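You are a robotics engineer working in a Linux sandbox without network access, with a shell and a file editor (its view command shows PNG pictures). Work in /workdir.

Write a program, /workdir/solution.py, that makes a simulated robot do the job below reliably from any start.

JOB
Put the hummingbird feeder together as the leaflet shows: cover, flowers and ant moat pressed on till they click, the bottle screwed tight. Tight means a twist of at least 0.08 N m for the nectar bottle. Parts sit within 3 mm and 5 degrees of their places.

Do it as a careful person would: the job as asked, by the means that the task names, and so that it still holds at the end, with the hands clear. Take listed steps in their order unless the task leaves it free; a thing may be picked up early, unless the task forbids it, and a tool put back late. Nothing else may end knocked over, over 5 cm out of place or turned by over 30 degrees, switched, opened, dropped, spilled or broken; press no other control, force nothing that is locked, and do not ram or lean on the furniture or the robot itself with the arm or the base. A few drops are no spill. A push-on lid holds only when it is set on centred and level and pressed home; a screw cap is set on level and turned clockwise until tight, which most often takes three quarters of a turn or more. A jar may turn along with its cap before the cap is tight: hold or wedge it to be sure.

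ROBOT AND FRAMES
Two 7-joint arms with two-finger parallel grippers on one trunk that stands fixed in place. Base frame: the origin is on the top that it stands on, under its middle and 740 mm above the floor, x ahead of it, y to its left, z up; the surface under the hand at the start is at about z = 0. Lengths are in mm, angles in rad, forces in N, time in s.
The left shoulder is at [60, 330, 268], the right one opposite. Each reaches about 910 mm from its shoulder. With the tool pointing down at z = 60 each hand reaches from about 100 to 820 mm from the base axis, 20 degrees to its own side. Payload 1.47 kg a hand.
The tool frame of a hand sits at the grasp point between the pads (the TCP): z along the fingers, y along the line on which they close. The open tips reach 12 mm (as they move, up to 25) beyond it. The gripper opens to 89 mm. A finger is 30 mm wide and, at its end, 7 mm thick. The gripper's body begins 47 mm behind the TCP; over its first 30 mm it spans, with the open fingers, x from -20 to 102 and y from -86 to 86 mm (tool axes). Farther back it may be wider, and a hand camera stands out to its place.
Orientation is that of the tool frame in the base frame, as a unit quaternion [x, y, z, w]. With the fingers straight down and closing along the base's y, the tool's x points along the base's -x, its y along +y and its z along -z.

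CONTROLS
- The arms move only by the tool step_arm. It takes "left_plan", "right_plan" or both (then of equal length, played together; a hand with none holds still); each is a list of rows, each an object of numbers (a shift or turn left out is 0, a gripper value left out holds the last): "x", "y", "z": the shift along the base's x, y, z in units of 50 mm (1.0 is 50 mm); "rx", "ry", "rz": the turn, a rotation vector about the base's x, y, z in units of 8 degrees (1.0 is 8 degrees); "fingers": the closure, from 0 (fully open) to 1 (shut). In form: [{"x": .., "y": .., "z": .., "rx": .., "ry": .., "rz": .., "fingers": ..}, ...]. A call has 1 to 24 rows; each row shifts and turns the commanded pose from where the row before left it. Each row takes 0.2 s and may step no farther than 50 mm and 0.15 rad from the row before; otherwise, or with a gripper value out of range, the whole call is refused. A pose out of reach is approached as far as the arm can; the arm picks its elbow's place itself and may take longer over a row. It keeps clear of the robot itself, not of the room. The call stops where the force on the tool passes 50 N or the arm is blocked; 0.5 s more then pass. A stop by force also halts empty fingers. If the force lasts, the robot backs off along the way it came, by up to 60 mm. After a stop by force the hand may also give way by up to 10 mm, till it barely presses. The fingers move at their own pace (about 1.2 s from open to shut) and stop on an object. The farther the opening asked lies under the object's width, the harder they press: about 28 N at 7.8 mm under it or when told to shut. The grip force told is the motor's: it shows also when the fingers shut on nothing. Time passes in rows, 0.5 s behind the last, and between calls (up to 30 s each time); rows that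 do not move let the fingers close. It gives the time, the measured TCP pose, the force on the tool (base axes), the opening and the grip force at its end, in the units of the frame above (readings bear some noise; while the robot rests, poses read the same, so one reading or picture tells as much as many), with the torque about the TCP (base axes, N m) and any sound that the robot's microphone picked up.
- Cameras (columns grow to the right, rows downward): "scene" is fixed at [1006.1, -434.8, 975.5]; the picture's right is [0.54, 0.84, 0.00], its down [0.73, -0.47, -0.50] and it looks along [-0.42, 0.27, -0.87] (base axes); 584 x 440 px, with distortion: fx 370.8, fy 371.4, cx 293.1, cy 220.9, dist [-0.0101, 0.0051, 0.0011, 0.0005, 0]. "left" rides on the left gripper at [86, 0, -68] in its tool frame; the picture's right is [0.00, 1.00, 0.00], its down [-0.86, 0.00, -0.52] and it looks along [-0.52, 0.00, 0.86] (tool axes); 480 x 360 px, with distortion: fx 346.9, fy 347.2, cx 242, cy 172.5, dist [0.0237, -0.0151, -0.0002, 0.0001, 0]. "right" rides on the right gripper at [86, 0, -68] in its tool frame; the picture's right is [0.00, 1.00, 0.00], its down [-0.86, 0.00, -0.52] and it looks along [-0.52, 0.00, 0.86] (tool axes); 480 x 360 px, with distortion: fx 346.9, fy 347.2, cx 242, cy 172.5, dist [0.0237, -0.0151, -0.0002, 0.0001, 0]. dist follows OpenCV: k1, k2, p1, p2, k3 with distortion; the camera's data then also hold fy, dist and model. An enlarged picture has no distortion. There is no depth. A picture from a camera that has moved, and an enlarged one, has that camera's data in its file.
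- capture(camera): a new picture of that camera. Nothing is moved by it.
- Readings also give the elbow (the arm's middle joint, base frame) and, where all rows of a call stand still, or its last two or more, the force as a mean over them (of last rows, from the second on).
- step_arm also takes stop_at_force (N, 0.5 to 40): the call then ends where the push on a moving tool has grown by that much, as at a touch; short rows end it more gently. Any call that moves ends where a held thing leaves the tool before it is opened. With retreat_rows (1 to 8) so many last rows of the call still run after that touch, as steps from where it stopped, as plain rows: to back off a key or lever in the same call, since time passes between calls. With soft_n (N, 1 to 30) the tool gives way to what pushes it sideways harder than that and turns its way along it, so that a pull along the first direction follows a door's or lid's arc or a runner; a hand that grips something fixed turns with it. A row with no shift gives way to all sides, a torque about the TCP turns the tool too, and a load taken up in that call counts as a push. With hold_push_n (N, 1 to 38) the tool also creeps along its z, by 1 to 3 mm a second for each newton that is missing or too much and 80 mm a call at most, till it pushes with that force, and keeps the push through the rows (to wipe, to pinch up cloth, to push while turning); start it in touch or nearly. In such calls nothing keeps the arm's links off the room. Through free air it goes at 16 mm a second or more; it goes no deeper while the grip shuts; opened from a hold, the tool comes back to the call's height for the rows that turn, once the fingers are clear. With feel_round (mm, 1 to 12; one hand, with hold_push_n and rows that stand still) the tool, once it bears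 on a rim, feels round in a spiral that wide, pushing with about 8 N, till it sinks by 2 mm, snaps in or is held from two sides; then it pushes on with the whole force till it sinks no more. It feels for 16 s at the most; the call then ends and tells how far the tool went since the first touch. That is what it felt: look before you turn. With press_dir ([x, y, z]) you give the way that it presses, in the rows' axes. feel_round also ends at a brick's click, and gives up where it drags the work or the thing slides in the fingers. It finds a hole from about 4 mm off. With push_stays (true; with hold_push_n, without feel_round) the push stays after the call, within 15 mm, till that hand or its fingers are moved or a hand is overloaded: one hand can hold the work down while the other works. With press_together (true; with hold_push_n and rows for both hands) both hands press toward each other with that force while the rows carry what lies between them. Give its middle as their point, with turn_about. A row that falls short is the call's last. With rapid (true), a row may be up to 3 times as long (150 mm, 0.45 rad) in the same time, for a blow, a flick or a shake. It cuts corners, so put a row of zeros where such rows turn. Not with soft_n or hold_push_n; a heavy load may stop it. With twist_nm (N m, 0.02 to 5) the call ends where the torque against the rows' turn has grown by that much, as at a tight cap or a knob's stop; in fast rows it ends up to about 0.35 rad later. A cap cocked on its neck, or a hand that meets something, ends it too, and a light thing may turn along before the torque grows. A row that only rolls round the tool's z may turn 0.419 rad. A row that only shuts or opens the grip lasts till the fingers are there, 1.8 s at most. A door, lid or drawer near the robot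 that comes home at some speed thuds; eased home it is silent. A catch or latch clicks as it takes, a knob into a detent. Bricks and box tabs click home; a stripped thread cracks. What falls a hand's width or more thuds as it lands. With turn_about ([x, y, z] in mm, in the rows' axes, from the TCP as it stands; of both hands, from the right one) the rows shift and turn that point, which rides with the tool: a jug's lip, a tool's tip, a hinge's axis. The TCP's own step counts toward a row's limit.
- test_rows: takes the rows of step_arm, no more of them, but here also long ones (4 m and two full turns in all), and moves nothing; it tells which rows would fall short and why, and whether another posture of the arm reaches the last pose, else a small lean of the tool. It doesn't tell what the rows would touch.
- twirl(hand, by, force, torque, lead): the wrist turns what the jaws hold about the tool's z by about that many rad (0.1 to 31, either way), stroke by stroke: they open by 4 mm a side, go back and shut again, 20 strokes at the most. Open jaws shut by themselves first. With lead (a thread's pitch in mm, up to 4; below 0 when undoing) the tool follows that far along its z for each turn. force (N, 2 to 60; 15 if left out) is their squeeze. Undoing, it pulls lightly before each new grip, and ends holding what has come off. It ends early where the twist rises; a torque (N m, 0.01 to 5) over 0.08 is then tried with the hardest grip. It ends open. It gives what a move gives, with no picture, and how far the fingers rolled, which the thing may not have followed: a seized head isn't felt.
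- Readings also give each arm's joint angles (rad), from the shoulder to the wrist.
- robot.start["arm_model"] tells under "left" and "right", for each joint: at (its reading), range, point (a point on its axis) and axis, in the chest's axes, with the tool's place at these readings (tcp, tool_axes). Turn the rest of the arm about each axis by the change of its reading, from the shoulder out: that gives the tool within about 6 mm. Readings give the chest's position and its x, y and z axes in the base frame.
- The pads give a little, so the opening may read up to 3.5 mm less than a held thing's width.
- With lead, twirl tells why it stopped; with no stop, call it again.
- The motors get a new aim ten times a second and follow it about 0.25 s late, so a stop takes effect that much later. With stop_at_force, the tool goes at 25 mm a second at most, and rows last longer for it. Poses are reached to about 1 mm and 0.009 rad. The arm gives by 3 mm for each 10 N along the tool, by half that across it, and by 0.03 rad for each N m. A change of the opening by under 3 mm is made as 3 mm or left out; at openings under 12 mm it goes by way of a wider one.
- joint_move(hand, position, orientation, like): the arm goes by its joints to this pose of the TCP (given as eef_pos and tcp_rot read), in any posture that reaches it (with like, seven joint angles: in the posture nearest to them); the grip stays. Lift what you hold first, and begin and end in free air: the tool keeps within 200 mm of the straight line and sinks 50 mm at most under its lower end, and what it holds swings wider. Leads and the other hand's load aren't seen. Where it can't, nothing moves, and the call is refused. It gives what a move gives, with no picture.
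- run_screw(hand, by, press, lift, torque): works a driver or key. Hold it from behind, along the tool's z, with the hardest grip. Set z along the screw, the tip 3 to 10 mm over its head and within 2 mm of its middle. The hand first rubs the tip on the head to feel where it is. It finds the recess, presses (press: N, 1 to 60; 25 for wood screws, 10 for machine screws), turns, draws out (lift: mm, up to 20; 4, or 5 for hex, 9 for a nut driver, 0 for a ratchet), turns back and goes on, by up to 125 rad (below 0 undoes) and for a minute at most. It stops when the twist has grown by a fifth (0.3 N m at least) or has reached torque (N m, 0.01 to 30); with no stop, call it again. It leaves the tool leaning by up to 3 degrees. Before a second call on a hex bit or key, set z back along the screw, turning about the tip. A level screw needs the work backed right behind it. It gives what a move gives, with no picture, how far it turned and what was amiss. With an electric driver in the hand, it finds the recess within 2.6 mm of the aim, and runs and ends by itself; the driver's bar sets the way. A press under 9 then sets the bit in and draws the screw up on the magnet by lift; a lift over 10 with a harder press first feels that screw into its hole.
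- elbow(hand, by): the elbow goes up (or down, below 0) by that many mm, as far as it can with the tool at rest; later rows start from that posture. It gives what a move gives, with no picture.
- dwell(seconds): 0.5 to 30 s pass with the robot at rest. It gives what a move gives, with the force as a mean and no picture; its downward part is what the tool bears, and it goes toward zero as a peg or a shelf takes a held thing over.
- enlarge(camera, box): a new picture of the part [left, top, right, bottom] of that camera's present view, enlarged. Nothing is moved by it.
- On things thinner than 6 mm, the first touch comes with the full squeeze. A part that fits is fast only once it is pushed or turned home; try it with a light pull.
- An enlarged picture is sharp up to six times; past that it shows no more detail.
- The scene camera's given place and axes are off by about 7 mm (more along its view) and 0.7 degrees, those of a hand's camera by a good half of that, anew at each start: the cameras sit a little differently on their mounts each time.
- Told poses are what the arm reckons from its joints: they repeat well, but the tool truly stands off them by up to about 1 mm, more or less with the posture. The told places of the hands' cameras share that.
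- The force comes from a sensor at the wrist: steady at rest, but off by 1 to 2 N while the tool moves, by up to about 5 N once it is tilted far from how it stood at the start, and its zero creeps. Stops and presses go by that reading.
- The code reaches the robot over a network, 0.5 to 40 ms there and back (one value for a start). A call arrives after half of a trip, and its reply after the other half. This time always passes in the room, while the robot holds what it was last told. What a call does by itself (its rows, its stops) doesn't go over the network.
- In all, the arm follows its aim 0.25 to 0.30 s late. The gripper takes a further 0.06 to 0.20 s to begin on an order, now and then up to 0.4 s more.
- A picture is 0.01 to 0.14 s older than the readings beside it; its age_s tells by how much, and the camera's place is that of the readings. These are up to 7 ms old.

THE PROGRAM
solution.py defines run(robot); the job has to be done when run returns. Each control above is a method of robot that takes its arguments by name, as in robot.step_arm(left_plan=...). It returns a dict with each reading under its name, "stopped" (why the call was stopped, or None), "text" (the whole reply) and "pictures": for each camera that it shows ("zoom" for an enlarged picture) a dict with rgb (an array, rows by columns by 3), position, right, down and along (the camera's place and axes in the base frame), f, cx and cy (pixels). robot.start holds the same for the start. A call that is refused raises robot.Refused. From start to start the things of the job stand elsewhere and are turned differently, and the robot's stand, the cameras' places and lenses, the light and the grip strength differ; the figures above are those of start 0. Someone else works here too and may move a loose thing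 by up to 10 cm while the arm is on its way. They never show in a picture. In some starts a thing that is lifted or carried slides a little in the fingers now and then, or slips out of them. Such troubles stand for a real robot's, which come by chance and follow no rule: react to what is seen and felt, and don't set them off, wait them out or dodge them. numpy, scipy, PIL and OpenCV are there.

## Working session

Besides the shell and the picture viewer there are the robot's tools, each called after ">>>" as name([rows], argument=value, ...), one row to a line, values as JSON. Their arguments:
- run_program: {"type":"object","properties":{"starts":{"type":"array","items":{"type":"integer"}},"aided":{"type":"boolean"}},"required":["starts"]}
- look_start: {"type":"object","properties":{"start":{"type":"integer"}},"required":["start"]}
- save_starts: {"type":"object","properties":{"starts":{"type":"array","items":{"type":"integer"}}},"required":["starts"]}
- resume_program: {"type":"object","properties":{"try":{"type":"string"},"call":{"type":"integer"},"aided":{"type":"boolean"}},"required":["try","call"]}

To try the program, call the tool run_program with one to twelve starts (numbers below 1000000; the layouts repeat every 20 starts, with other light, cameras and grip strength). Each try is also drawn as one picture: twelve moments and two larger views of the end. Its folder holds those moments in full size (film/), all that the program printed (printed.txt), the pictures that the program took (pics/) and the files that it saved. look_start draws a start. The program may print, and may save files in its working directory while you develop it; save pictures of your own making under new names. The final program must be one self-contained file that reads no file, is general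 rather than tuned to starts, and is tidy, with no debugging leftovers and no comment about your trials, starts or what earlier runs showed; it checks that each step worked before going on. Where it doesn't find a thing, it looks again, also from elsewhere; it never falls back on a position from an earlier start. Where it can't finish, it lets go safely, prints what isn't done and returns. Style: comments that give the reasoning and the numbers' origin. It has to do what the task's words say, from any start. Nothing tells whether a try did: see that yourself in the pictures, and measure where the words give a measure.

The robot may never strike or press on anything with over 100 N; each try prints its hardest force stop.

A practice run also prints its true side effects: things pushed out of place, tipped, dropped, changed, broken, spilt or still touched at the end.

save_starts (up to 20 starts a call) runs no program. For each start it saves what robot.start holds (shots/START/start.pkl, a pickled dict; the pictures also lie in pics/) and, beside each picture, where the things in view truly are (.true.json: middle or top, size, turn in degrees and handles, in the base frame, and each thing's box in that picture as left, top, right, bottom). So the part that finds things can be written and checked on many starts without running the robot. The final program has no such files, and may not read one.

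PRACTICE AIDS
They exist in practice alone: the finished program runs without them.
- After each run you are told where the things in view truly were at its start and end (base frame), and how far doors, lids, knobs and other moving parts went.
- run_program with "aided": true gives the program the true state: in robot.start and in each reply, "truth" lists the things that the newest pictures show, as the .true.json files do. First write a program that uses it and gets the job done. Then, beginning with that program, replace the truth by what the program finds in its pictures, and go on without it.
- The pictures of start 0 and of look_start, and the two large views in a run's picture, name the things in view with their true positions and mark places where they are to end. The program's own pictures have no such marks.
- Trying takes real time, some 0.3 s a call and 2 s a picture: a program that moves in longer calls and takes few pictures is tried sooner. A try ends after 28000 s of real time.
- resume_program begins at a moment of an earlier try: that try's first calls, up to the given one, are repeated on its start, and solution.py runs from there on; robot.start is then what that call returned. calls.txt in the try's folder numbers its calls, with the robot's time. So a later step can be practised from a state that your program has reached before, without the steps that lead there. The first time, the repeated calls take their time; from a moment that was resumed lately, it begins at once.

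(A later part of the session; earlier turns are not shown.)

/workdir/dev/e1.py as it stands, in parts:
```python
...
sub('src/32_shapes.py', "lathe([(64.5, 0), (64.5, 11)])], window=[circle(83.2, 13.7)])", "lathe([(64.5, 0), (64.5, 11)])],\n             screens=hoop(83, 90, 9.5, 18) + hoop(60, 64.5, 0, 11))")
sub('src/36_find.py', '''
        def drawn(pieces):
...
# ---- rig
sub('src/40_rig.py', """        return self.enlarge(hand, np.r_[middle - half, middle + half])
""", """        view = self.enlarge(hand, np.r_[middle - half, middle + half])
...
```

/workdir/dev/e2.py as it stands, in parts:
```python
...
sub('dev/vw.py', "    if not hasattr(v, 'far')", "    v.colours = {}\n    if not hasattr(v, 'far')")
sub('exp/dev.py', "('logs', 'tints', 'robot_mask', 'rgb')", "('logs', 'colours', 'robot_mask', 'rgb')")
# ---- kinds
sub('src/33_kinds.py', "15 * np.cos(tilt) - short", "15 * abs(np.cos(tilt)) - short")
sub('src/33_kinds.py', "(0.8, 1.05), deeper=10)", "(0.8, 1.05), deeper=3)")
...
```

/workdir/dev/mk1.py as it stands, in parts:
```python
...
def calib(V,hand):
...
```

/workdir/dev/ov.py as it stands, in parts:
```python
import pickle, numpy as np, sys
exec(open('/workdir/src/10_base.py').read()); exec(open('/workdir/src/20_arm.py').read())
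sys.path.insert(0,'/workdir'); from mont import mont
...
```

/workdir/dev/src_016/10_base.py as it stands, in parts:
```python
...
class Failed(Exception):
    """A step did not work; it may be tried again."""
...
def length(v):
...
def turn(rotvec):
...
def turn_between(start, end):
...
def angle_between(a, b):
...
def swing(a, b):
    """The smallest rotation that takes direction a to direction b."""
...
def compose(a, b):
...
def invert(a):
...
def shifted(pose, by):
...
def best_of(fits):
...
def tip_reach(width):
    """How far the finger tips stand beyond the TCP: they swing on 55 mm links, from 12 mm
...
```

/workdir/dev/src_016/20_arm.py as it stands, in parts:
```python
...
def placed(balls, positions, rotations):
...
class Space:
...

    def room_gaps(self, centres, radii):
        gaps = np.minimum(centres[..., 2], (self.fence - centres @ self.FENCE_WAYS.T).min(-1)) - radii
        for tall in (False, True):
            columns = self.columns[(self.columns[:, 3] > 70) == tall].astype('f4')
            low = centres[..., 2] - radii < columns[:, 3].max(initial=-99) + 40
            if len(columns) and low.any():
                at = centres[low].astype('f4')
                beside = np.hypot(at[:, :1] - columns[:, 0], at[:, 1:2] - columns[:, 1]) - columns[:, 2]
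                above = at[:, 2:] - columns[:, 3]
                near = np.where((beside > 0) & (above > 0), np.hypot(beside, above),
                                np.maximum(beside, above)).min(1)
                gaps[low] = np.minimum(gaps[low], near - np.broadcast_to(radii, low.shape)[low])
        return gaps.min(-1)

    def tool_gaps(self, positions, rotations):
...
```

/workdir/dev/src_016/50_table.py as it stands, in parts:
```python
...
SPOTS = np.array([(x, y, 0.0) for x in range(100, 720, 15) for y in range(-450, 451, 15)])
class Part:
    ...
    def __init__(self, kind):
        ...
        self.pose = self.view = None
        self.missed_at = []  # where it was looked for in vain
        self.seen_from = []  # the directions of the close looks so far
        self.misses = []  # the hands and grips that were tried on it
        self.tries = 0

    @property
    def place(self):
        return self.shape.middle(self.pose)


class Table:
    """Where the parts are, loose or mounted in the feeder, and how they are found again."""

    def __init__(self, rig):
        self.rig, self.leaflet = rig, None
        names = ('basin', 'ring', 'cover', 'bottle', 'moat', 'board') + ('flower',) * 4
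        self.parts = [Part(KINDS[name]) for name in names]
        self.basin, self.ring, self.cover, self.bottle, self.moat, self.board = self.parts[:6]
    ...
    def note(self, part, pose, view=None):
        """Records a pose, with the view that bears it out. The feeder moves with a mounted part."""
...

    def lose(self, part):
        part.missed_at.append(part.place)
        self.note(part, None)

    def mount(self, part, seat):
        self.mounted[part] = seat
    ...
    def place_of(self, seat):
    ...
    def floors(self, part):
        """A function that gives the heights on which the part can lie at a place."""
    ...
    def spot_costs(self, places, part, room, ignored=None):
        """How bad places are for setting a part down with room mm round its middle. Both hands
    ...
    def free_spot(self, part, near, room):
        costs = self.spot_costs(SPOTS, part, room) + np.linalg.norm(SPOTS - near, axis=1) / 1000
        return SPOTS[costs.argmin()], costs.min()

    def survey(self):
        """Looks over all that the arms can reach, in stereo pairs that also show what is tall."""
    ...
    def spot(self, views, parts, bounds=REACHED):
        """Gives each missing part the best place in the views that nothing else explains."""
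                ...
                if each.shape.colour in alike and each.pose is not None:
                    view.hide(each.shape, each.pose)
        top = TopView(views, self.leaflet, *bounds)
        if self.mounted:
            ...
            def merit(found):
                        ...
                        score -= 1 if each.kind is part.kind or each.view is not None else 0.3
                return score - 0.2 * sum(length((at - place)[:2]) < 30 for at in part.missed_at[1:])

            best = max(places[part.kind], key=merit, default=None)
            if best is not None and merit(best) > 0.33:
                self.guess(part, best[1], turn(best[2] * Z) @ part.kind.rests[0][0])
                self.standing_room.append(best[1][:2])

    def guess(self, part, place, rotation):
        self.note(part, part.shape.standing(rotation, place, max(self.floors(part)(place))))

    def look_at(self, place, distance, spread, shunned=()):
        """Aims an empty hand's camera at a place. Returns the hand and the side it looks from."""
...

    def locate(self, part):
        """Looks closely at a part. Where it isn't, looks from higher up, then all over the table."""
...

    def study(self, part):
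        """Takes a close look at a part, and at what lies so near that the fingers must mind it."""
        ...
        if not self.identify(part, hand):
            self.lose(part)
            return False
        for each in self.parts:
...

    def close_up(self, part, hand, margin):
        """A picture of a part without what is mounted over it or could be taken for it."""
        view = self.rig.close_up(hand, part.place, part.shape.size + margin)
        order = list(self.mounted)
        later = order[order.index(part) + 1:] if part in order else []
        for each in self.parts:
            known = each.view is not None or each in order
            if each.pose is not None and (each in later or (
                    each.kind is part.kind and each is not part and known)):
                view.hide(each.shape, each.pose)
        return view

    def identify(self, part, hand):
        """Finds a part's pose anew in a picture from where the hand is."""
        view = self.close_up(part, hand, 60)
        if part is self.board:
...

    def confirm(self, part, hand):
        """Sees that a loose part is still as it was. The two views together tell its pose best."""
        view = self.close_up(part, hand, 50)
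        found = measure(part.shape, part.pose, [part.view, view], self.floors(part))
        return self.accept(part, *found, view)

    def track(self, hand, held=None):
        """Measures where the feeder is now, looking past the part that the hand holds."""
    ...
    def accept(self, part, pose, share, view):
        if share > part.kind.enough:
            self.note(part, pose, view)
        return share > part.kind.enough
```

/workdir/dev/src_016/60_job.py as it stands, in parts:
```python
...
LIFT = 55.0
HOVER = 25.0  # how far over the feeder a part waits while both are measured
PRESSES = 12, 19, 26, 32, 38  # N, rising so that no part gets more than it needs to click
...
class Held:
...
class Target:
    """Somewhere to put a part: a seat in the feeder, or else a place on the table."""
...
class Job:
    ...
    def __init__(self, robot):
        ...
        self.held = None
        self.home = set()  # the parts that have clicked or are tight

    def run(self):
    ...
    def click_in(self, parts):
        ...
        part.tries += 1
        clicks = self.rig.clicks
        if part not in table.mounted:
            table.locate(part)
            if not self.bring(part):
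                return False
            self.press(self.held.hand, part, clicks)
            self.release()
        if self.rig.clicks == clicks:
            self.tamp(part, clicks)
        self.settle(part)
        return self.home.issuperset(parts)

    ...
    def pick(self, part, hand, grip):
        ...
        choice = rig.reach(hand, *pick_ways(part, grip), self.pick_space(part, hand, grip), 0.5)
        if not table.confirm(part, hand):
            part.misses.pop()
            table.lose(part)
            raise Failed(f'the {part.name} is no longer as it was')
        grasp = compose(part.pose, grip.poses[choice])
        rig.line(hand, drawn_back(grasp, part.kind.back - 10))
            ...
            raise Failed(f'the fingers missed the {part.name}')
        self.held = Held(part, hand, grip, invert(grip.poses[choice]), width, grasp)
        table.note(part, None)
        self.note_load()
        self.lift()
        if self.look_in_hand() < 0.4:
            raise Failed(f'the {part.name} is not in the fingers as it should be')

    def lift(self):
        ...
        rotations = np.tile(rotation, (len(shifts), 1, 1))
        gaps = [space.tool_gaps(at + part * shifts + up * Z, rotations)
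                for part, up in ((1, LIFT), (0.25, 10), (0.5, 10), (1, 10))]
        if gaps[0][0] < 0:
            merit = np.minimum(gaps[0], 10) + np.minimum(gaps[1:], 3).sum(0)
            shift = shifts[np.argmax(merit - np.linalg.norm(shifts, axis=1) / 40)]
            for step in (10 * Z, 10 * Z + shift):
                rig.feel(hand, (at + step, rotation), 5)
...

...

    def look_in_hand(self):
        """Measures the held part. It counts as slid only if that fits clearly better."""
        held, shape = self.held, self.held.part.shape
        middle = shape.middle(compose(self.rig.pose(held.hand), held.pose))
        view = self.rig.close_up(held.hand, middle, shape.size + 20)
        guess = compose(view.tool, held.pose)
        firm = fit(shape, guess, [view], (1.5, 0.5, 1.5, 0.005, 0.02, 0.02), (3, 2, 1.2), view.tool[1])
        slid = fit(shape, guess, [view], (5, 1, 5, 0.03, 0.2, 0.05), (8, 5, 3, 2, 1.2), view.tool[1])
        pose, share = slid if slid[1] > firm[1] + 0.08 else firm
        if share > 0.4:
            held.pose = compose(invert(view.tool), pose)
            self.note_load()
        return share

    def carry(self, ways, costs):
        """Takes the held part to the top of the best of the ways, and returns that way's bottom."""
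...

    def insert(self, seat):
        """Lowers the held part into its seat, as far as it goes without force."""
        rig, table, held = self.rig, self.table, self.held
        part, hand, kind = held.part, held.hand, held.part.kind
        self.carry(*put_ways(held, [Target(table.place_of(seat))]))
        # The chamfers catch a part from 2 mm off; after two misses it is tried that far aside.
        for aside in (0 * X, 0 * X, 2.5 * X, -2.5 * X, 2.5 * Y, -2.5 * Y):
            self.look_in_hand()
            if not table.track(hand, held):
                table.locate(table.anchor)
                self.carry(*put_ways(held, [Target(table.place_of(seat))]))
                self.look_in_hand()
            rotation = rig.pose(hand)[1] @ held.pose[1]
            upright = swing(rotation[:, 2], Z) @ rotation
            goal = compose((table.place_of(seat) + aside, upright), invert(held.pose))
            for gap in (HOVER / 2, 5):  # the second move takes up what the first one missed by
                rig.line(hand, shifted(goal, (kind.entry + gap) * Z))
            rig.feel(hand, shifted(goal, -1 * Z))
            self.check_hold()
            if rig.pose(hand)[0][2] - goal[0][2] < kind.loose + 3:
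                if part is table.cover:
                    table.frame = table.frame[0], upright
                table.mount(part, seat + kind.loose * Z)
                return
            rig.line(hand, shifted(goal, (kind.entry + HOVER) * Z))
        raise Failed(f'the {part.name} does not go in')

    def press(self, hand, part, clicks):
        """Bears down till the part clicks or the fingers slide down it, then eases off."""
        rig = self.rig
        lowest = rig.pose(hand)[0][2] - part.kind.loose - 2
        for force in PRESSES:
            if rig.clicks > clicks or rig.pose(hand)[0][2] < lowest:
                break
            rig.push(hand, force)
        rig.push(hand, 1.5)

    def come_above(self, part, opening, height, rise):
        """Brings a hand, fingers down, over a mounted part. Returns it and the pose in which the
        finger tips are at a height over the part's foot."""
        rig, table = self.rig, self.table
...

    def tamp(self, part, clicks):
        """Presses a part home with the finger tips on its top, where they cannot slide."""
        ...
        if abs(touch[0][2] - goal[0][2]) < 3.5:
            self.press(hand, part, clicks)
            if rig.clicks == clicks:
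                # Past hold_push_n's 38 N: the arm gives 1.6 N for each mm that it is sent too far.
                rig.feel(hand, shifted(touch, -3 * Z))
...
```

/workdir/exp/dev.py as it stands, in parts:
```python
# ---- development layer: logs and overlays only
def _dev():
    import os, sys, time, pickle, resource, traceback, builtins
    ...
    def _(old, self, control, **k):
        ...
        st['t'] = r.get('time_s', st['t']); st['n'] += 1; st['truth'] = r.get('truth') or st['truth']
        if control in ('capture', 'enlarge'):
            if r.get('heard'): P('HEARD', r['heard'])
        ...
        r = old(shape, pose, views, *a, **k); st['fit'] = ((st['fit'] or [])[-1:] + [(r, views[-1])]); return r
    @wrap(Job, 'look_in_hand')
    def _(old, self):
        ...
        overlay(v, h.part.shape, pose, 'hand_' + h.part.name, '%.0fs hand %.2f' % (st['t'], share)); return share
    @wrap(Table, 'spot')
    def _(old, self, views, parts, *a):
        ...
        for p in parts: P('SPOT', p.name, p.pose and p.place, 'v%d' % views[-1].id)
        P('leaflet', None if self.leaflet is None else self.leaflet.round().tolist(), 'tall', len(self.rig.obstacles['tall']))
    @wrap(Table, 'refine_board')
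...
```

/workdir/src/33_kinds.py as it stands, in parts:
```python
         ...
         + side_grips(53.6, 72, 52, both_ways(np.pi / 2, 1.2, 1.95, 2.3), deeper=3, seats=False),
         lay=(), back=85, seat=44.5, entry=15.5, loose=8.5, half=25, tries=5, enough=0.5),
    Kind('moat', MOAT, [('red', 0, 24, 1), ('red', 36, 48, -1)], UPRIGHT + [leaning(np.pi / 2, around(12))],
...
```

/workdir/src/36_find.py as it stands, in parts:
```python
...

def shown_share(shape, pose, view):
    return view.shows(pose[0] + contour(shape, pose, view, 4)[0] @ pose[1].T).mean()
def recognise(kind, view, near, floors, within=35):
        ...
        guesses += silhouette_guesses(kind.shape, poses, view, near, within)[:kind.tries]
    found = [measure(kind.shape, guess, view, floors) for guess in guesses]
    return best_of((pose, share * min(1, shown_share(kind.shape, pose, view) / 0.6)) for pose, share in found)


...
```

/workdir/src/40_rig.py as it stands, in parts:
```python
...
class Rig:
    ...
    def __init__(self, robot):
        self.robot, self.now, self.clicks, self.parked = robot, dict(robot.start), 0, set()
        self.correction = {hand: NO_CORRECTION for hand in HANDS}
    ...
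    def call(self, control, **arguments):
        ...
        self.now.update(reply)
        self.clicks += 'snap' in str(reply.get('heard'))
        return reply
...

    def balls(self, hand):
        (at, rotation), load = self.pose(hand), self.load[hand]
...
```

View /workdir/v/a.png

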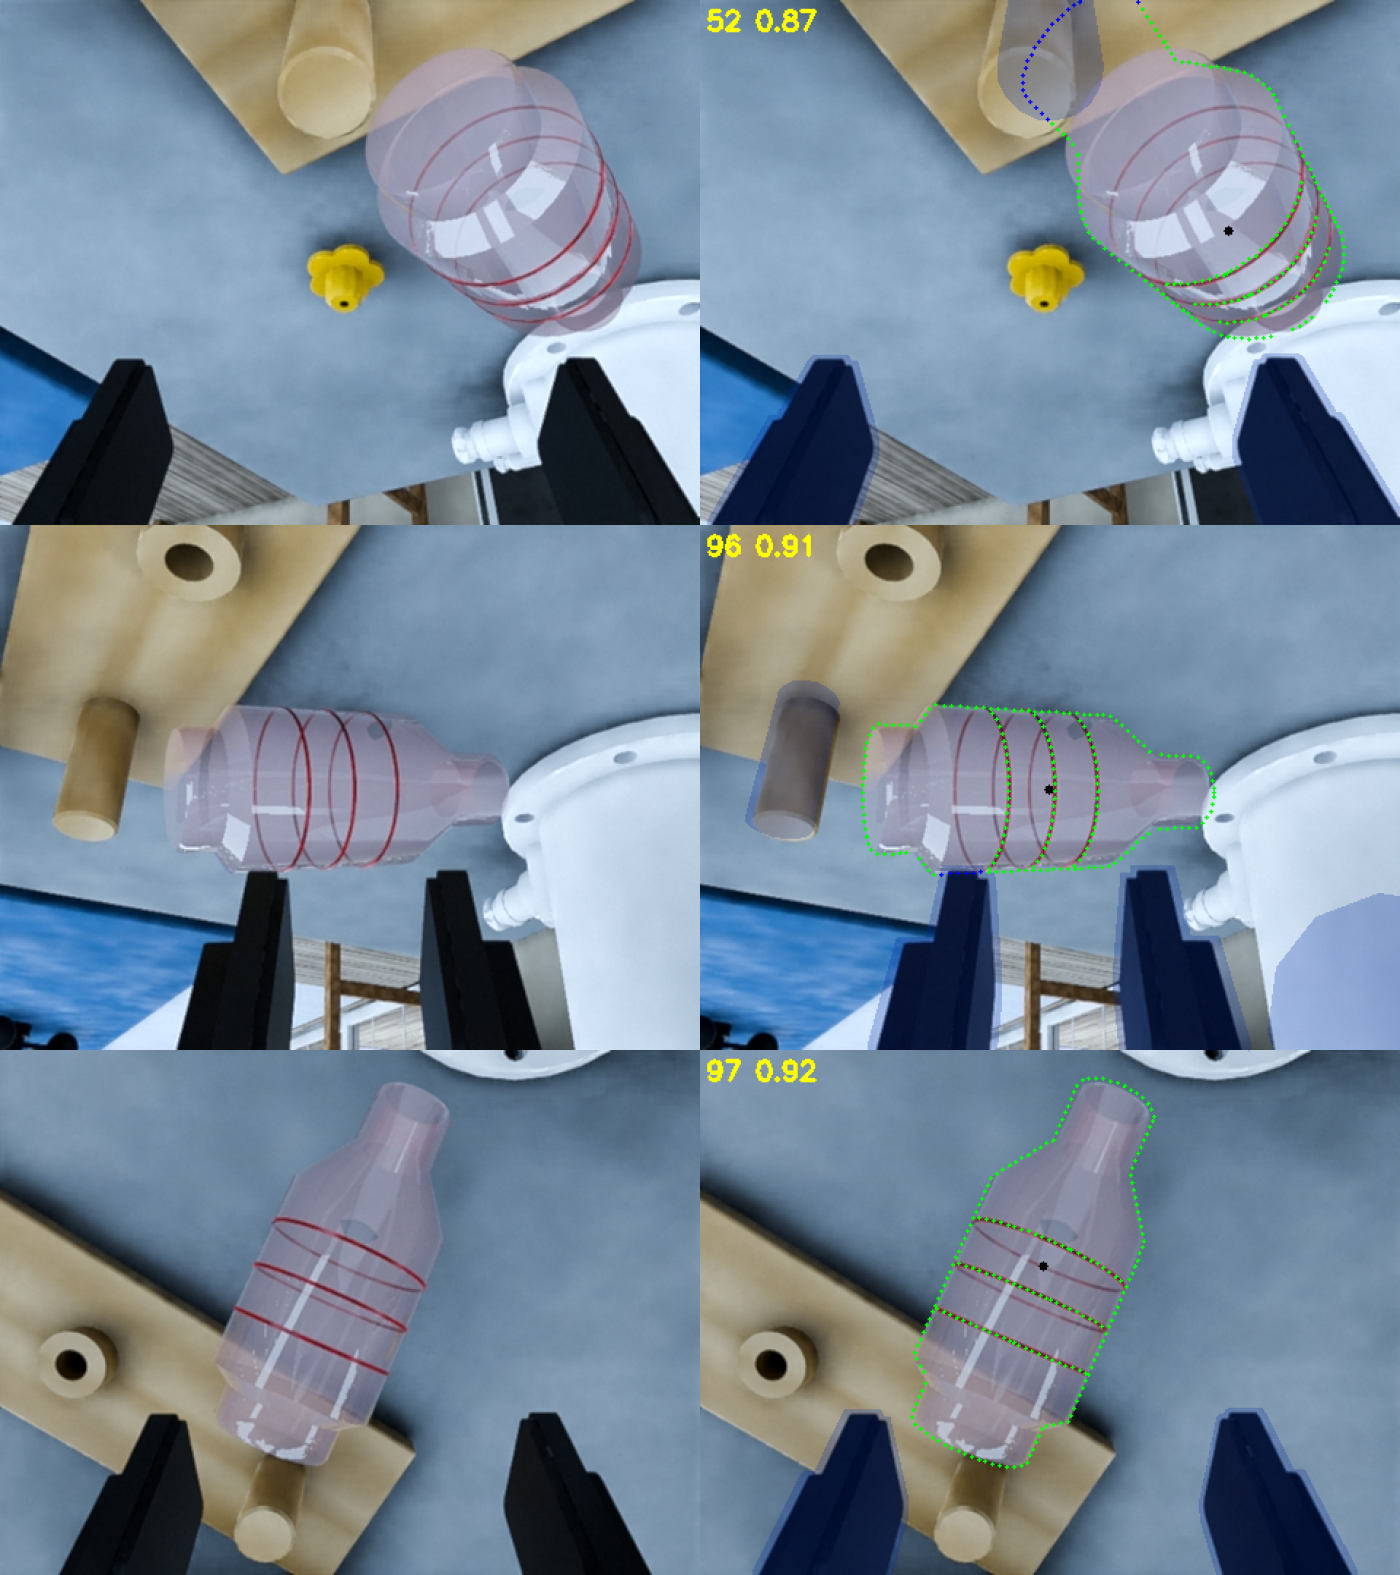

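```bash
cd /workdir/dev; cat > e3.py <<'E'
from sub import sub
sub('src/36_find.py', '''    found = [measure(kind.shape, guess, view, floors) for guess in guesses]
    return best_of((pose, share * min(1, shown_share(kind.shape, pose, view) / 0.6)) for pose, share in found)
''', '''
    def judged(guess):
        pose, share = measure(kind.shape, guess, view, floors)
        return pose, share * min(1, shown_share(kind.shape, pose, view) / 0.6)

    best = best_of(map(judged, guesses))
    if kind.shape.stripes:  # they look the same end for end
        flipped = 2 * np.vstack(kind.shape.stripes).mean(0), turn(np.pi * X)
        best = best_of([best, judged(compose(best[0], flipped))])
    return best
''')
sub('src/33_kinds.py', "half=25, tries=5, enough=0.5)", "half=25, tries=4, enough=0.6)")
# ---- arm: per-ball gaps
sub('src/20_arm.py', '''    def room_gaps(self, centres, radii):
        gaps =''', '''    def room_gaps(self, centres, radii):
        return self.each_gap(centres, radii).min(-1)

    def overlaps(self, positions, rotations):
        """How deep the tool and its load stand in things, summed over their balls."""
        gaps = self.each_gap(placed(self.gripper, positions, rotations), self.gripper[:, 3])
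        return np.maximum(-gaps, 0).sum(-1)

    def each_gap(self, centres, radii):
        gaps =''')
sub('src/20_arm.py', '''low.shape)[low])
        return gaps.min(-1)''', '''low.shape)[low])
        return gaps''')
# ---- rig
sub('src/40_rig.py', '''    def balls(self, hand):''', '''    def weight(self, hand):
        """What the hand bears at rest, but for the sensor's offset."""
        return -self.call('dwell', seconds=0.5)[hand + '_force'][2]

    def balls(self, hand):''')
# ---- table
sub('src/50_table.py', '''        self.missed_at = []  # where it was looked for in vain
''', '''        self.last_place = None  # where it was before it went missing
        self.missed_at = []  # where it was looked for in vain
''')
sub('src/50_table.py', "        self.tries = 0\n", "        self.tries = self.doubts = 0\n")
sub('src/50_table.py', '''        return self.shape.middle(self.pose)

''', '''        return self.shape.middle(self.pose)

    def doubt(self, why):
        """A picture that doesn't bear the part out stops the work on it. But the light may be at
        fault, so each third time the fingers' touch has to do."""
        self.doubts += 1
        if self.doubts % 3:
            raise Failed(f'the {self.name} {why}')

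''')
sub('src/50_table.py', '''    def lose(self, part):
        part.missed_at.append(part.place)
        self.note(part, None)

''', '')
sub('src/50_table.py', '''        costs = self.spot_costs(SPOTS, part, room) + np.linalg.norm(SPOTS - near, axis=1) / 1000
''', '''        """The best place a little way from a given one, and its cost."""
        away = np.linalg.norm((SPOTS - near)[:, :2], axis=1)
        costs = self.spot_costs(SPOTS, part, room) + np.abs(away - 70) / 1000
''')
sub('src/50_table.py', '''                return score - 0.2 * sum(length((at - place)[:2]) < 30 for at in part.missed_at[1:])

            best = max(places[part.kind], key=merit, default=None)
            if best is not None and merit(best) > 0.33:
''', '''                return score - self.is_mounted_at(part, place, 45)

            def rank(found):
                return merit(found) - 0.25 * sum(length((at - found[1])[:2]) < 30 for at in part.missed_at)

            best = max((found for found in places[part.kind] if merit(found) > 0.33), key=rank, default=None)
            if best is not None:
''')
sub('src/50_table.py', "view.hide(each.shape, each.pose)\n        top", "view.hide(each.shape, each.pose, 6)\n        top")
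sub('src/50_table.py', '''    def guess(self, part, place, rotation):''', '''    def is_mounted_at(self, part, place, within):
        """Whether another part of its kind sits in the feeder there. To pull at that one would lift
        the whole feeder."""
        return any(each.kind is part.kind and each is not part and length((self.place_of(seat) - place)[:2]) < within
                   for each, seat in self.mounted.items())

    def guess(self, part, place, rotation):''')
s = open('/workdir/src/50_table.py').read()
a, b = s.index('    def locate(self, part):'), s.index('    def study(self, part):')
sub('src/50_table.py', s[a:b], '''    def searches(self, part):
        """Views in which to seek a missing part, each with the corners of what they show well: twice
        from higher up over its last place, then of the whole table, for a few guesses."""
        sides = []
        for _ in range(0 if part.last_place is None else 2):
            hand, side = self.look_at(part.last_place, 400, 100, sides)
            sides.append(side)
            yield [self.rig.capture(hand)], (part.last_place[:2] - 330, part.last_place[:2] + 330)
        yield from [(self.survey(), REACHED)] * 4

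    def locate(self, part):
        """Looks closely at a part, and seeks it if it isn't where it was."""
        if part.pose is not None:
            part.last_place = part.place * (1, 1, 0)
            if self.study(part):
                return
        if part in self.flowers and any(each in self.mounted for each in self.flowers):
            self.locate(self.cover)  # to tell it from those in the feeder, which may have shifted
        for views, bounds in self.searches(part):
            self.spot(views, [part], bounds)
            if part.pose is not None and self.study(part):
                return
        raise Failed(f'the {part.name} is nowhere to be seen')

''')
sub('src/50_table.py', '''            self.lose(part)
            return False''', '''            part.missed_at.append(part.place)
            self.note(part, None)
            return False''')
s = open('/workdir/src/50_table.py').read()
a, b = s.index('    def close_up(self, part'), s.index('    def identify(')
sub('src/50_table.py', s[a:b], '''    def close_up(self, part, hand, margin):
        """A picture of a part without what stands before it, is mounted over it or looks like it."""
        view = self.rig.close_up(hand, part.place, part.shape.size + margin)
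        order = list(self.mounted)
        rank = order.index(part) if part in order else len(order)
        for each in self.parts:
            if each is part or each.pose is None or (each.view is None and each not in order):
                continue
            if each.kind is part.kind or each in order[rank:]:
                view.hide(each.shape, each.pose)
            elif part not in order or each not in order:
                view.hide(each.shape, each.pose, before=part.place)
        return view

''')
sub('src/50_table.py', '''        """Sees that a loose part is still as it was. The two views together tell its pose best."""
        view = self.close_up(part, hand, 50)
        found = measure(part.shape, part.pose, [part.view, view], self.floors(part))
        return self.accept(part, *found, view)
''', '''        """Sees that a loose part is still as it was, if enough of it shows from where the hand is."""
        view = self.close_up(part, hand, 50)
        return shown_share(part.shape, part.pose, view) < 0.35 or self.accept(
            part, *measure(part.shape, part.pose, view, self.floors(part)), view)
''')
sub('src/50_table.py', '''        if share > part.kind.enough:
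            self.note(part, pose, view)
        return share > part.kind.enough
''', '''        good = share > part.kind.enough and not self.is_mounted_at(part, part.shape.middle(pose), 22)
        if good:
            self.note(part, pose, view)
        return good
''')
# ---- job
sub('src/60_job.py', '''        self.home = set()  # the parts that have clicked or are tight
''', '''        self.home = set()  # the parts that have clicked or are tight
''')
sub('src/40_rig.py', "self.robot, self.now, self.clicks, self.parked = robot, dict(robot.start), 0, set()", "self.robot, self.now, self.parked = robot, dict(robot.start), set()\n        self.clicked = False  # whether a click was heard since the last part went home")
sub('src/40_rig.py', "self.clicks += 'snap' in", "self.clicked |= 'snap' in")
sub('src/60_job.py', '''        clicks = self.rig.clicks
        if part not in table.mounted:
            table.locate(part)
            if not self.bring(part):
                return False
            self.press(self.held.hand, part, clicks)
            self.release()
        if self.rig.clicks == clicks:
            self.tamp(part, clicks)
''', '''        if part not in table.mounted:
            table.locate(part)
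            if not self.bring(part):
                return False
            self.press(self.held.hand, part)
            self.release()
        if not self.rig.clicked:
            self.tamp(part)
''')
sub('src/60_job.py', '''        if not table.confirm(part, hand):
            part.misses.pop()
            table.lose(part)
            raise Failed(f'the {part.name} is no longer as it was')
''', '''        if not table.confirm(part, hand):
            part.doubt('is no longer as it was')
''')
sub('src/60_job.py', '''        self.held = Held(part, hand, grip, invert(grip.poses[choice]), width, grasp)
        table.note(part, None)
        self.note_load()
        self.lift()
        if self.look_in_hand() < 0.4:
            raise Failed(f'the {part.name} is not in the fingers as it should be')
''', '''        tool = rig.pose(hand)
        short = (grasp[0] - tool[0]) @ tool[1] * (1, 0, 1)  # along y the jaws have centred it
        self.held = Held(part, hand, grip, shifted(invert(grip.poses[choice]), short), width, tool)
        table.note(part, None)
        self.note_load()
        self.lift()
        self.look_in_hand()
''')
sub('src/60_job.py', '''        gaps = [space.tool_gaps(at + part * shifts + up * Z, rotations)
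                for part, up in ((1, LIFT), (0.25, 10), (0.5, 10), (1, 10))]
        if gaps[0][0] < 0:
            merit = np.minimum(gaps[0], 10) + np.minimum(gaps[1:], 3).sum(0)
            shift = shifts[np.argmax(merit - np.linalg.norm(shifts, axis=1) / 40)]
            for step''', '''        costs = np.linalg.norm(shifts, axis=1) / 10 + sum(
            weight * space.overlaps(at + share * shifts + up * Z, rotations)
            for weight, share, up in ((1, 1, LIFT), (0.3, 1, 10), (0.3, 0.6, 10), (0.3, 0.3, 10)))
        shift = shifts[costs.argmin()]
        if shift.any():
            for step''')
s = open('/workdir/src/60_job.py').read()
a, b = s.index('    def look_in_hand(self):'), s.index('    def carry(')
sub('src/60_job.py', s[a:b], '''    def look_in_hand(self):
        """Measures the held part, which can slide and turn between the pads."""
        held, shape = self.held, self.held.part.shape
        middle = shape.middle(compose(self.rig.pose(held.hand), held.pose))
        view = self.rig.close_up(held.hand, middle, shape.size + 20)
        pose, share = measure_held(shape, held.pose, view)
        if share < 0.5:
            held.part.doubt('is not in the fingers as it should be')
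        else:
            held.pose = pose
            self.note_load()

''')
sub('src/36_find.py', '''def shown_share(''', '''def measure_held(shape, guess, view):
    """Fits a held thing, in the tool frame. It counts as slid only if that fits clearly better."""
    def fitted(start, slack, reaches, doubt):
        pose, share = fit(shape, compose(view.tool, start), [view], slack, reaches, view.tool[1])
        return compose(invert(view.tool), pose), share - doubt

    best = fitted(guess, (1.5, 0.5, 1.5, 0.005, 0.02, 0.02), (3, 2, 1.2), 0)
    pads = tip_reach(view.width) * Z - 10 * Z
    slides = [(by * 5, np.eye(3)) for by in (0 * X, X, -X, Z, -Z)]
    slides += [(pads - turn(by * Y) @ pads, turn(by * Y)) for by in both_ways(0.15, 0.35)]
    for slide in slides:
        if best[1] < 0.85:
            best = best_of([best, fitted(compose(slide, guess), (4, 1, 4, 0.03, 0.15, 0.05), (8, 5, 3, 2, 1.2), 0.07)])
    return best


def shown_share(''')
s = open('/workdir/src/60_job.py').read()
a, b = s.index('    def insert(self, seat):'), s.index('    def come_above(')
sub('src/60_job.py', s[a:b], '''    def insert(self, seat):
        """Lowers the held part into its seat, as far as it goes without force."""
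        rig, table, held = self.rig, self.table, self.held
        part, hand, kind = held.part, held.hand, held.part.kind
        self.carry(*put_ways(held, [Target(table.place_of(seat))]))
        rig.clicked = False
        # The chamfers catch a part from 2 mm off; after two misses it is tried that far aside.
        for aside in (0 * X, 0 * X, 2.5 * X, -2.5 * X, 2.5 * Y, -2.5 * Y):
            self.look_in_hand()
            if not table.track(hand, held):
                table.locate(table.anchor)
                self.carry(*put_ways(held, [Target(table.place_of(seat))]))
                self.look_in_hand()
            rotation = rig.pose(hand)[1] @ held.pose[1]
            upright = swing(rotation[:, 2], Z) @ rotation
            if self.lower(compose((table.place_of(seat) + aside, upright), invert(held.pose))):
                if part is table.cover:
                    table.frame = table.frame[0], upright
                table.mount(part, seat + kind.loose * Z)
                return
        raise Failed(f'the {part.name} does not go in')

    def lower(self, goal):
        """One try at the seat. If the part stays on the rim, it is raised again."""
        rig, hand, kind = self.rig, self.held.hand, self.held.part.kind
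        for gap in (HOVER / 2, 5):  # the second move takes up what the first one missed by
            rig.line(hand, shifted(goal, (kind.entry + gap) * Z))
        weight = rig.weight(hand)
        rig.feel(hand, shifted(goal, -1 * Z))
        self.check_hold()
        stop = rig.pose(hand)
        if rig.clicked or stop[0][2] - goal[0][2] < min(kind.loose + 4, (kind.loose + kind.entry) / 2):
            return True
        rig.line(hand, shifted(stop, 8 * Z))
        if rig.weight(hand) > weight + 1:  # it has caught after all, and the feeder hangs on it
            rig.feel(hand, stop)
            return True
        rig.line(hand, shifted(goal, (kind.entry + HOVER) * Z))
        return False

    def press(self, hand, part):
        """Bears down till the part clicks or the fingers slide down it, then eases off."""
        rig = self.rig
        lowest = rig.pose(hand)[0][2] - part.kind.loose - 2
        for force in PRESSES:
            if rig.clicked or rig.pose(hand)[0][2] < lowest:
                break
            rig.push(hand, force)
        rig.push(hand, 1.5)

''')
sub('src/60_job.py', "def tamp(self, part, clicks):", "def tamp(self, part):")
sub('src/60_job.py', '''            self.press(hand, part, clicks)
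            if rig.clicks == clicks:''', '''            self.press(hand, part)
            if not rig.clicked:''')
sub('src/60_job.py', '''        if rig.clicks == clicks:
            self.table.unmount''', '''        if not rig.clicked:
            self.table.unmount''')
sub('src/40_rig.py', "since the last part went home", "since a part was last brought to its seat")
# ---- dev layer
s = open('/workdir/exp/dev.py').read()
a, b = s.index("    @wrap(Job, 'look_in_hand')"), s.index("    @wrap(Table, 'spot')")
sub('exp/dev.py', s[a:b], '''    @wrap(None, 'measure_held')
    def _(old, shape, b, v):
        r, share = old(shape, b, v); part = sys._getframe(2).f_locals['held'].part; pose = compose(v.tool, r)
        P('HAND', part.name, 'v%d' % v.id, 'd', shape.middle(r) - shape.middle(b), np.degrees(turn_between(b[1], r[1])), 'share %.2f' % share, against(part, pose), 'LOW' if share < .5 else '')
        pickle.dump(('fit', dict(id=v.id, name='guess_' + part.name, pose=b, text='')), store)
        overlay(v, shape, pose, 'hand_' + part.name, '%.0fs hand %.2f' % (st['t'], share)); return r, share
''')
sub('exp/dev.py', "        if control in ('capture', 'enlarge'):", "        if st['t'] > CAP: raise SystemError('time cap')\n        if control == 'dwell': P('dwell', r['left_force'], r['right_force']); return r\n        if control in ('capture', 'enlarge'):")
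sub('exp/dev.py', "def _dev():", "CAP = 900\ndef _dev():")
sub('exp/dev.py', "        P('leaflet',", "        if len(parts) > 1: P('leaflet',")
E
python3 e3.py; cd ..; ./build.sh exp/dev.py; grep -n "clicks\|\.lose\|tints" src/*.py
```

```text
src/30_view.py:94:    def tints(self, logs):
src/30_view.py:98:        tints = logs @ mix
src/30_view.py:99:        return np.moveaxis(tints - (np.median(tints[grey], axis=0) if grey.sum() > 500 else 0), -1, 0)
src/30_view.py:105:        magenta, yellow = self.tints(logs)
src/30_view.py:112:            magenta, yellow = self.tints(self.logs)
src/60_job.py:388:        """Bears down till the part clicks or the fingers slide down it, then eases off."""
```

```bash
cd /workdir/dev; cat > h2.py <<'E'
"""measure_held on logged in-hand views, from the logged pose and from a slid one"""
from vw import *
import sys,time,multiprocessing
def one(run):
    V,F=load(run); C=pickle.load(open(f'/workdir/runs/{run}/calib.pkl','rb')); out=[]; rng=np.random.default_rng(0)
    for f in F:
        w,name=f['name'].split('_')
        if w!='hand': continue
        d=V[f['id']]; v=view(d,C[d['hand']]); sh=S.KINDS[name].shape
        T=[t for t in d['truth'] if name in t['name']]
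        if not T: continue
        t=min(T,key=lambda t:S.length(t['centre']-sh.middle(f['pose']))); c=np.array(t['centre']); v.far=v.depth(c)
        g=S.compose(S.invert(v.tool),f['pose']); t0=time.process_time()
        p,share=S.measure_held(sh,g,v); W=S.compose(v.tool,p)
        pads=S.tip_reach(v.width)*S.Z-10*S.Z; R=S.turn(rng.uniform(-.3,.3)*S.Y); sl=(pads-R@pads+rng.uniform(-6,6,3)*(1,0,1),R)
        p2,s2=S.measure_held(sh,S.compose(sl,p),v)
        e=(sh.middle(W)-c)@v.tool[1]; e2=S.length(p2[0]-p[0]); a2=np.degrees(S.angle_between(p2[1][:,2],p[1][:,2]))
        bad=S.length(e)>3 or share<.7 or e2>1.5 or a2>2
        out.append((run,f['id'],name,e,share,np.degrees(S.tilt_of(W))-t['tilt'],e2,a2,s2,bad,time.process_time()-t0,draw(v,sh,W,'%s %d %.2f'%(run[-2:],f['id'],share)) if bad else None))
    return out
if __name__=='__main__':
    R=sum(multiprocessing.Pool(2).map(one,sys.argv[1:],1),[])
    for r in R:
        if r[9]: print(*r[:4],'share %.2f dtilt %.1f | slid %.1f %.1f share %.2f'%r[4:9])
    for n in sorted({r[2] for r in R}):
        g=[r for r in R if r[2]==n]
        print(n,len(g),'median |e|',np.median(np.abs([r[3] for r in g]),0),'share',np.percentile([r[4] for r in g],(5,25,50)),'cpu %.2f'%np.mean([r[10] for r in g]))
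    ims=[r[11] for r in R if r[9]][:20]
    if ims: mont(ims,4 if len(ims)<13 else 5,w=380)
E
time python3 h2.py 016_start{0,1,2,3,4,5,6,7}
```

```text
016_start0 23 basin [ 2.15 -0.03  1.62] share 0.99 dtilt 0.2 | slid 3.0 1.9 share 0.91
016_start0 27 ring [ 0.97 -0.29  1.3 ] share 1.00 dtilt 0.7 | slid 8.4 10.0 share 0.94
016_start0 28 ring [0.76 0.24 1.38] share 1.00 dtilt 0.7 | slid 7.2 2.2 share 0.92
016_start0 34 cover [0.34 0.37 0.54] share 0.65 dtilt -0.6 | slid 0.8 0.7 share 0.57
016_start0 44 flower [-0.37  0.43  0.21] share 0.99 dtilt 0.5 | slid 3.7 6.0 share 0.87
016_start0 48 flower [-0.49  0.68  0.86] share 0.90 dtilt 0.3 | slid 0.8 2.5 share 0.83
016_start0 49 flower [ 1.93  1.15 -0.66] share 0.86 dtilt 0.1 | slid 1.6 0.7 share 0.86
016_start0 60 flower [-1.97 -0.78  1.31] share 0.96 dtilt -0.5 | slid 4.4 13.6 share 0.89
016_start0 68 flower [-0.93  0.64  1.54] share 1.00 dtilt -1.0 | slid 1.8 6.0 share 0.93
016_start0 76 flower [-0.21  1.06  1.83] share 1.00 dtilt -1.1 | slid 0.6 2.5 share 0.93
016_start0 79 flower [-0.59 -0.31  0.51] share 0.75 dtilt -0.3 | slid 1.2 2.1 share 0.75
016_start0 84 flower [-1.45 -0.51  1.47] share 1.00 dtilt -2.1 | slid 1.1 2.6 share 1.00
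016_start1 27 ring [ 0.33 -0.26  0.93] share 1.00 dtilt 0.6 | slid 2.9 1.4 share 0.93
016_start1 28 ring [-0.02  0.03  1.49] share 0.95 dtilt 0.9 | slid 8.2 10.3 share 0.87
016_start1 43 flower [ 1.03 -0.69  0.04] share 0.86 dtilt 0.1 | slid 1.5 4.9 share 0.80
016_start1 48 flower [ 0.88  0.87 -0.58] share 0.87 dtilt -0.6 | slid 2.4 6.2 share 0.87
016_start1 54 flower [0.28 0.56 0.88] share 0.68 dtilt -0.4 | slid 0.2 0.3 share 0.62
016_start3 27 basin [1.31 0.2  0.96] share 0.96 dtilt 0.2 | slid 2.4 2.0 share 0.89
016_start3 31 ring [ 1.11 -0.37 -4.47] share 1.00 dtilt -1.8 | slid 0.4 0.5 share 0.93
016_start3 32 ring [-15.49  -8.53 -31.73] share 0.55 dtilt -25.1 | slid 17.7 6.2 share 0.85
016_start3 38 ring [-2.84 -1.4  -5.61] share 0.71 dtilt -3.3 | slid 4.8 1.1 share 0.72
016_start3 39 ring [-2.28  0.49  7.1 ] share 0.89 dtilt -1.8 | slid 2.9 2.0 share 0.88
016_start3 52 flower [ 0.02  0.15 -0.3 ] share 0.94 dtilt -0.6 | slid 2.9 0.0 share 0.95
016_start3 67 flower [-0.05 -0.56 -0.33] share 0.86 dtilt 0.4 | slid 0.9 2.8 share 0.79
016_start4 32 basin [ 1.22 -1.21  1.78] share 0.97 dtilt 0.6 | slid 2.6 1.9 share 0.93
016_start4 36 ring [0.92 1.18 0.39] share 1.00 dtilt 0.3 | slid 7.9 10.3 share 0.90
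016_start4 37 ring [1.43 1.33 0.35] share 1.00 dtilt 0.4 | slid 6.7 2.7 share 1.00
016_start4 48 flower [-0.4   0.69 -0.21] share 0.90 dtilt -0.2 | slid 0.6 2.2 share 0.83
016_start4 53 flower [-0.11 -0.04  0.48] share 0.92 dtilt 0.0 | slid 2.5 6.2 share 0.93
016_start4 54 flower [ 0.38 -0.5  -0.26] share 0.91 dtilt 0.2 | slid 0.8 2.7 share 0.85
016_start5 23 basin [-0.92  0.8   2.46] share 0.97 dtilt 0.5 | slid 1.8 1.1 share 0.91
016_start5 27 ring [-0.82 -0.91  1.41] share 1.00 dtilt 0.7 | slid 8.7 10.0 share 0.94
016_start5 28 ring [-0.51 -1.17  1.6 ] share 1.00 dtilt -0.7 | slid 6.7 2.6 share 0.96
016_start5 33 cover [-1.81 -0.15  0.72] share 0.99 dtilt 0.1 | slid 1.9 3.1 share 0.80
016_start5 43 flower [0.22 0.62 0.45] share 0.98 dtilt 0.2 | slid 2.8 6.1 share 1.00
016_start5 44 flower [ 0.4   0.33 -0.08] share 0.85 dtilt 0.8 | slid 4.3 11.6 share 0.84
016_start5 56 flower [0.73 0.13 0.46] share 0.98 dtilt 0.4 | slid 3.7 14.0 share 0.87
016_start5 57 flower [-0.3   0.27  1.15] share 0.66 dtilt -0.7 | slid 3.7 6.3 share 0.60
016_start5 62 bottle [ 0.93  0.07 -0.64] share 0.92 dtilt 0.3 | slid 3.7 2.6 share 0.86
016_start6 23 basin [-0.14 -0.38  2.4 ] share 0.98 dtilt 0.3 | slid 2.8 2.1 share 0.93
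016_start6 27 ring [-0.12  0.21  1.89] share 1.00 dtilt 0.5 | slid 8.4 10.3 share 0.97
016_start6 28 ring [-1.01  0.26  2.69] share 1.00 dtilt 0.1 | slid 7.2 2.1 share 0.90
016_start6 31 ring [-0.67 -0.03  2.1 ] share 1.00 dtilt 0.7 | slid 1.7 1.5 share 0.93
016_start6 32 ring [-1.2  -0.18  4.81] share 1.00 dtilt -1.4 | slid 5.6 11.7 share 0.87
016_start6 48 flower [-0.06 -0.37  0.66] share 0.84 dtilt -0.3 | slid 1.4 4.7 share 0.77
016_start6 58 flower [ 0.52 -0.07  0.73] share 1.00 dtilt -0.4 | slid 6.0 16.5 share 0.64
016_start7 30 ring [-0.31 -0.89  0.49] share 1.00 dtilt 0.8 | slid 6.3 4.1 share 0.89
016_start7 31 ring [-0.55 -0.64  1.13] share 1.00 dtilt 0.6 | slid 2.2 1.0 share 0.93
016_start7 43 flower [-0.98  2.18  0.25] share 0.63 dtilt -6.7 | slid 0.8 3.1 share 0.71
016_start7 44 flower [ 0.42  1.18 -0.89] share 0.68 dtilt -5.8 | slid 0.9 2.3 share 0.75
016_start7 51 flower [ 0.46  1.25 -0.86] share 0.76 dtilt -0.6 | slid 1.4 4.4 share 0.80
016_start7 71 flower [ 1.88  2.35 -1.53] share 0.59 dtilt -8.1 | slid 2.7 4.7 share 0.64
016_start7 104 flower [ 1.6   2.09 -3.24] share 0.37 dtilt 19.7 | slid 6.1 19.1 share 0.70
016_start7 107 flower [ 5.24  3.06 -5.75] share 0.32 dtilt 10.2 | slid 0.3 0.9 share 0.31
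016_start7 108 flower [ 4.79  3.39 -5.14] share 0.36 dtilt 8.1 | slid 1.0 0.2 share 0.32
016_start7 111 flower [ 3.75  4.34 -2.08] share 0.31 dtilt 13.3 | slid 2.6 9.0 share 0.38
016_start7 112 flower [ 5.98  4.93 -4.96] share 0.33 dtilt 5.8 | slid 2.3 0.6 share 0.33
016_start7 115 flower [ 6.41  4.33 -3.97] share 0.29 dtilt 0.8 | slid 4.0 8.5 share 0.31
016_start7 116 flower [ 6.33  5.18 -4.45] share 0.28 dtilt 3.3 | slid 18.4 42.7 share 0.33
016_start7 118 flower [ 6.55  4.53 -4.57] share 0.31 dtilt 5.4 | slid 3.9 14.0 share 0.28
016_start7 121 flower [ 5.32  3.15 -6.2 ] share 0.29 dtilt 6.3 | slid 6.0 0.7 share 0.36
016_start7 128 flower [0.06 1.82 0.31] share 0.77 dtilt -1.4 | slid 2.7 4.9 share 0.77
016_start7 143 flower [-0.07 -0.65  0.69] share 0.89 dtilt -0.7 | slid 1.2 3.2 share 0.82
016_start7 152 flower [-0.67 -0.64 -0.05] share 0.87 dtilt -0.2 | slid 1.9 4.9 share 0.85
016_start7 153 flower [-0.46 -0.53 -0.16] share 0.87 dtilt 0.3 | slid 3.2 8.1 share 0.80
basin 5 median |e| [1.22 0.38 1.78] share [0.97 0.97 0.97] cpu 0.04
bottle 15 median |e| [0.72 0.47 0.33] share [0.81 0.88 0.92] cpu 0.13
cover 17 median |e| [0.76 0.45 0.49] share [0.73 0.9  0.95] cpu 0.17
flower 93 median |e| [0.5  0.52 0.66] share [0.32 0.76 0.87] cpu 0.26
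moat 6 median |e| [0.25 0.4  0.72] share [0.94 0.95 0.96] cpu 0.04
ring 18 median |e| [0.87 0.43 1.54] share [0.68 1.   1.  ] cpu 0.06
real	0m21.348s
user	0m32.125s
sys	0m0.427s
```

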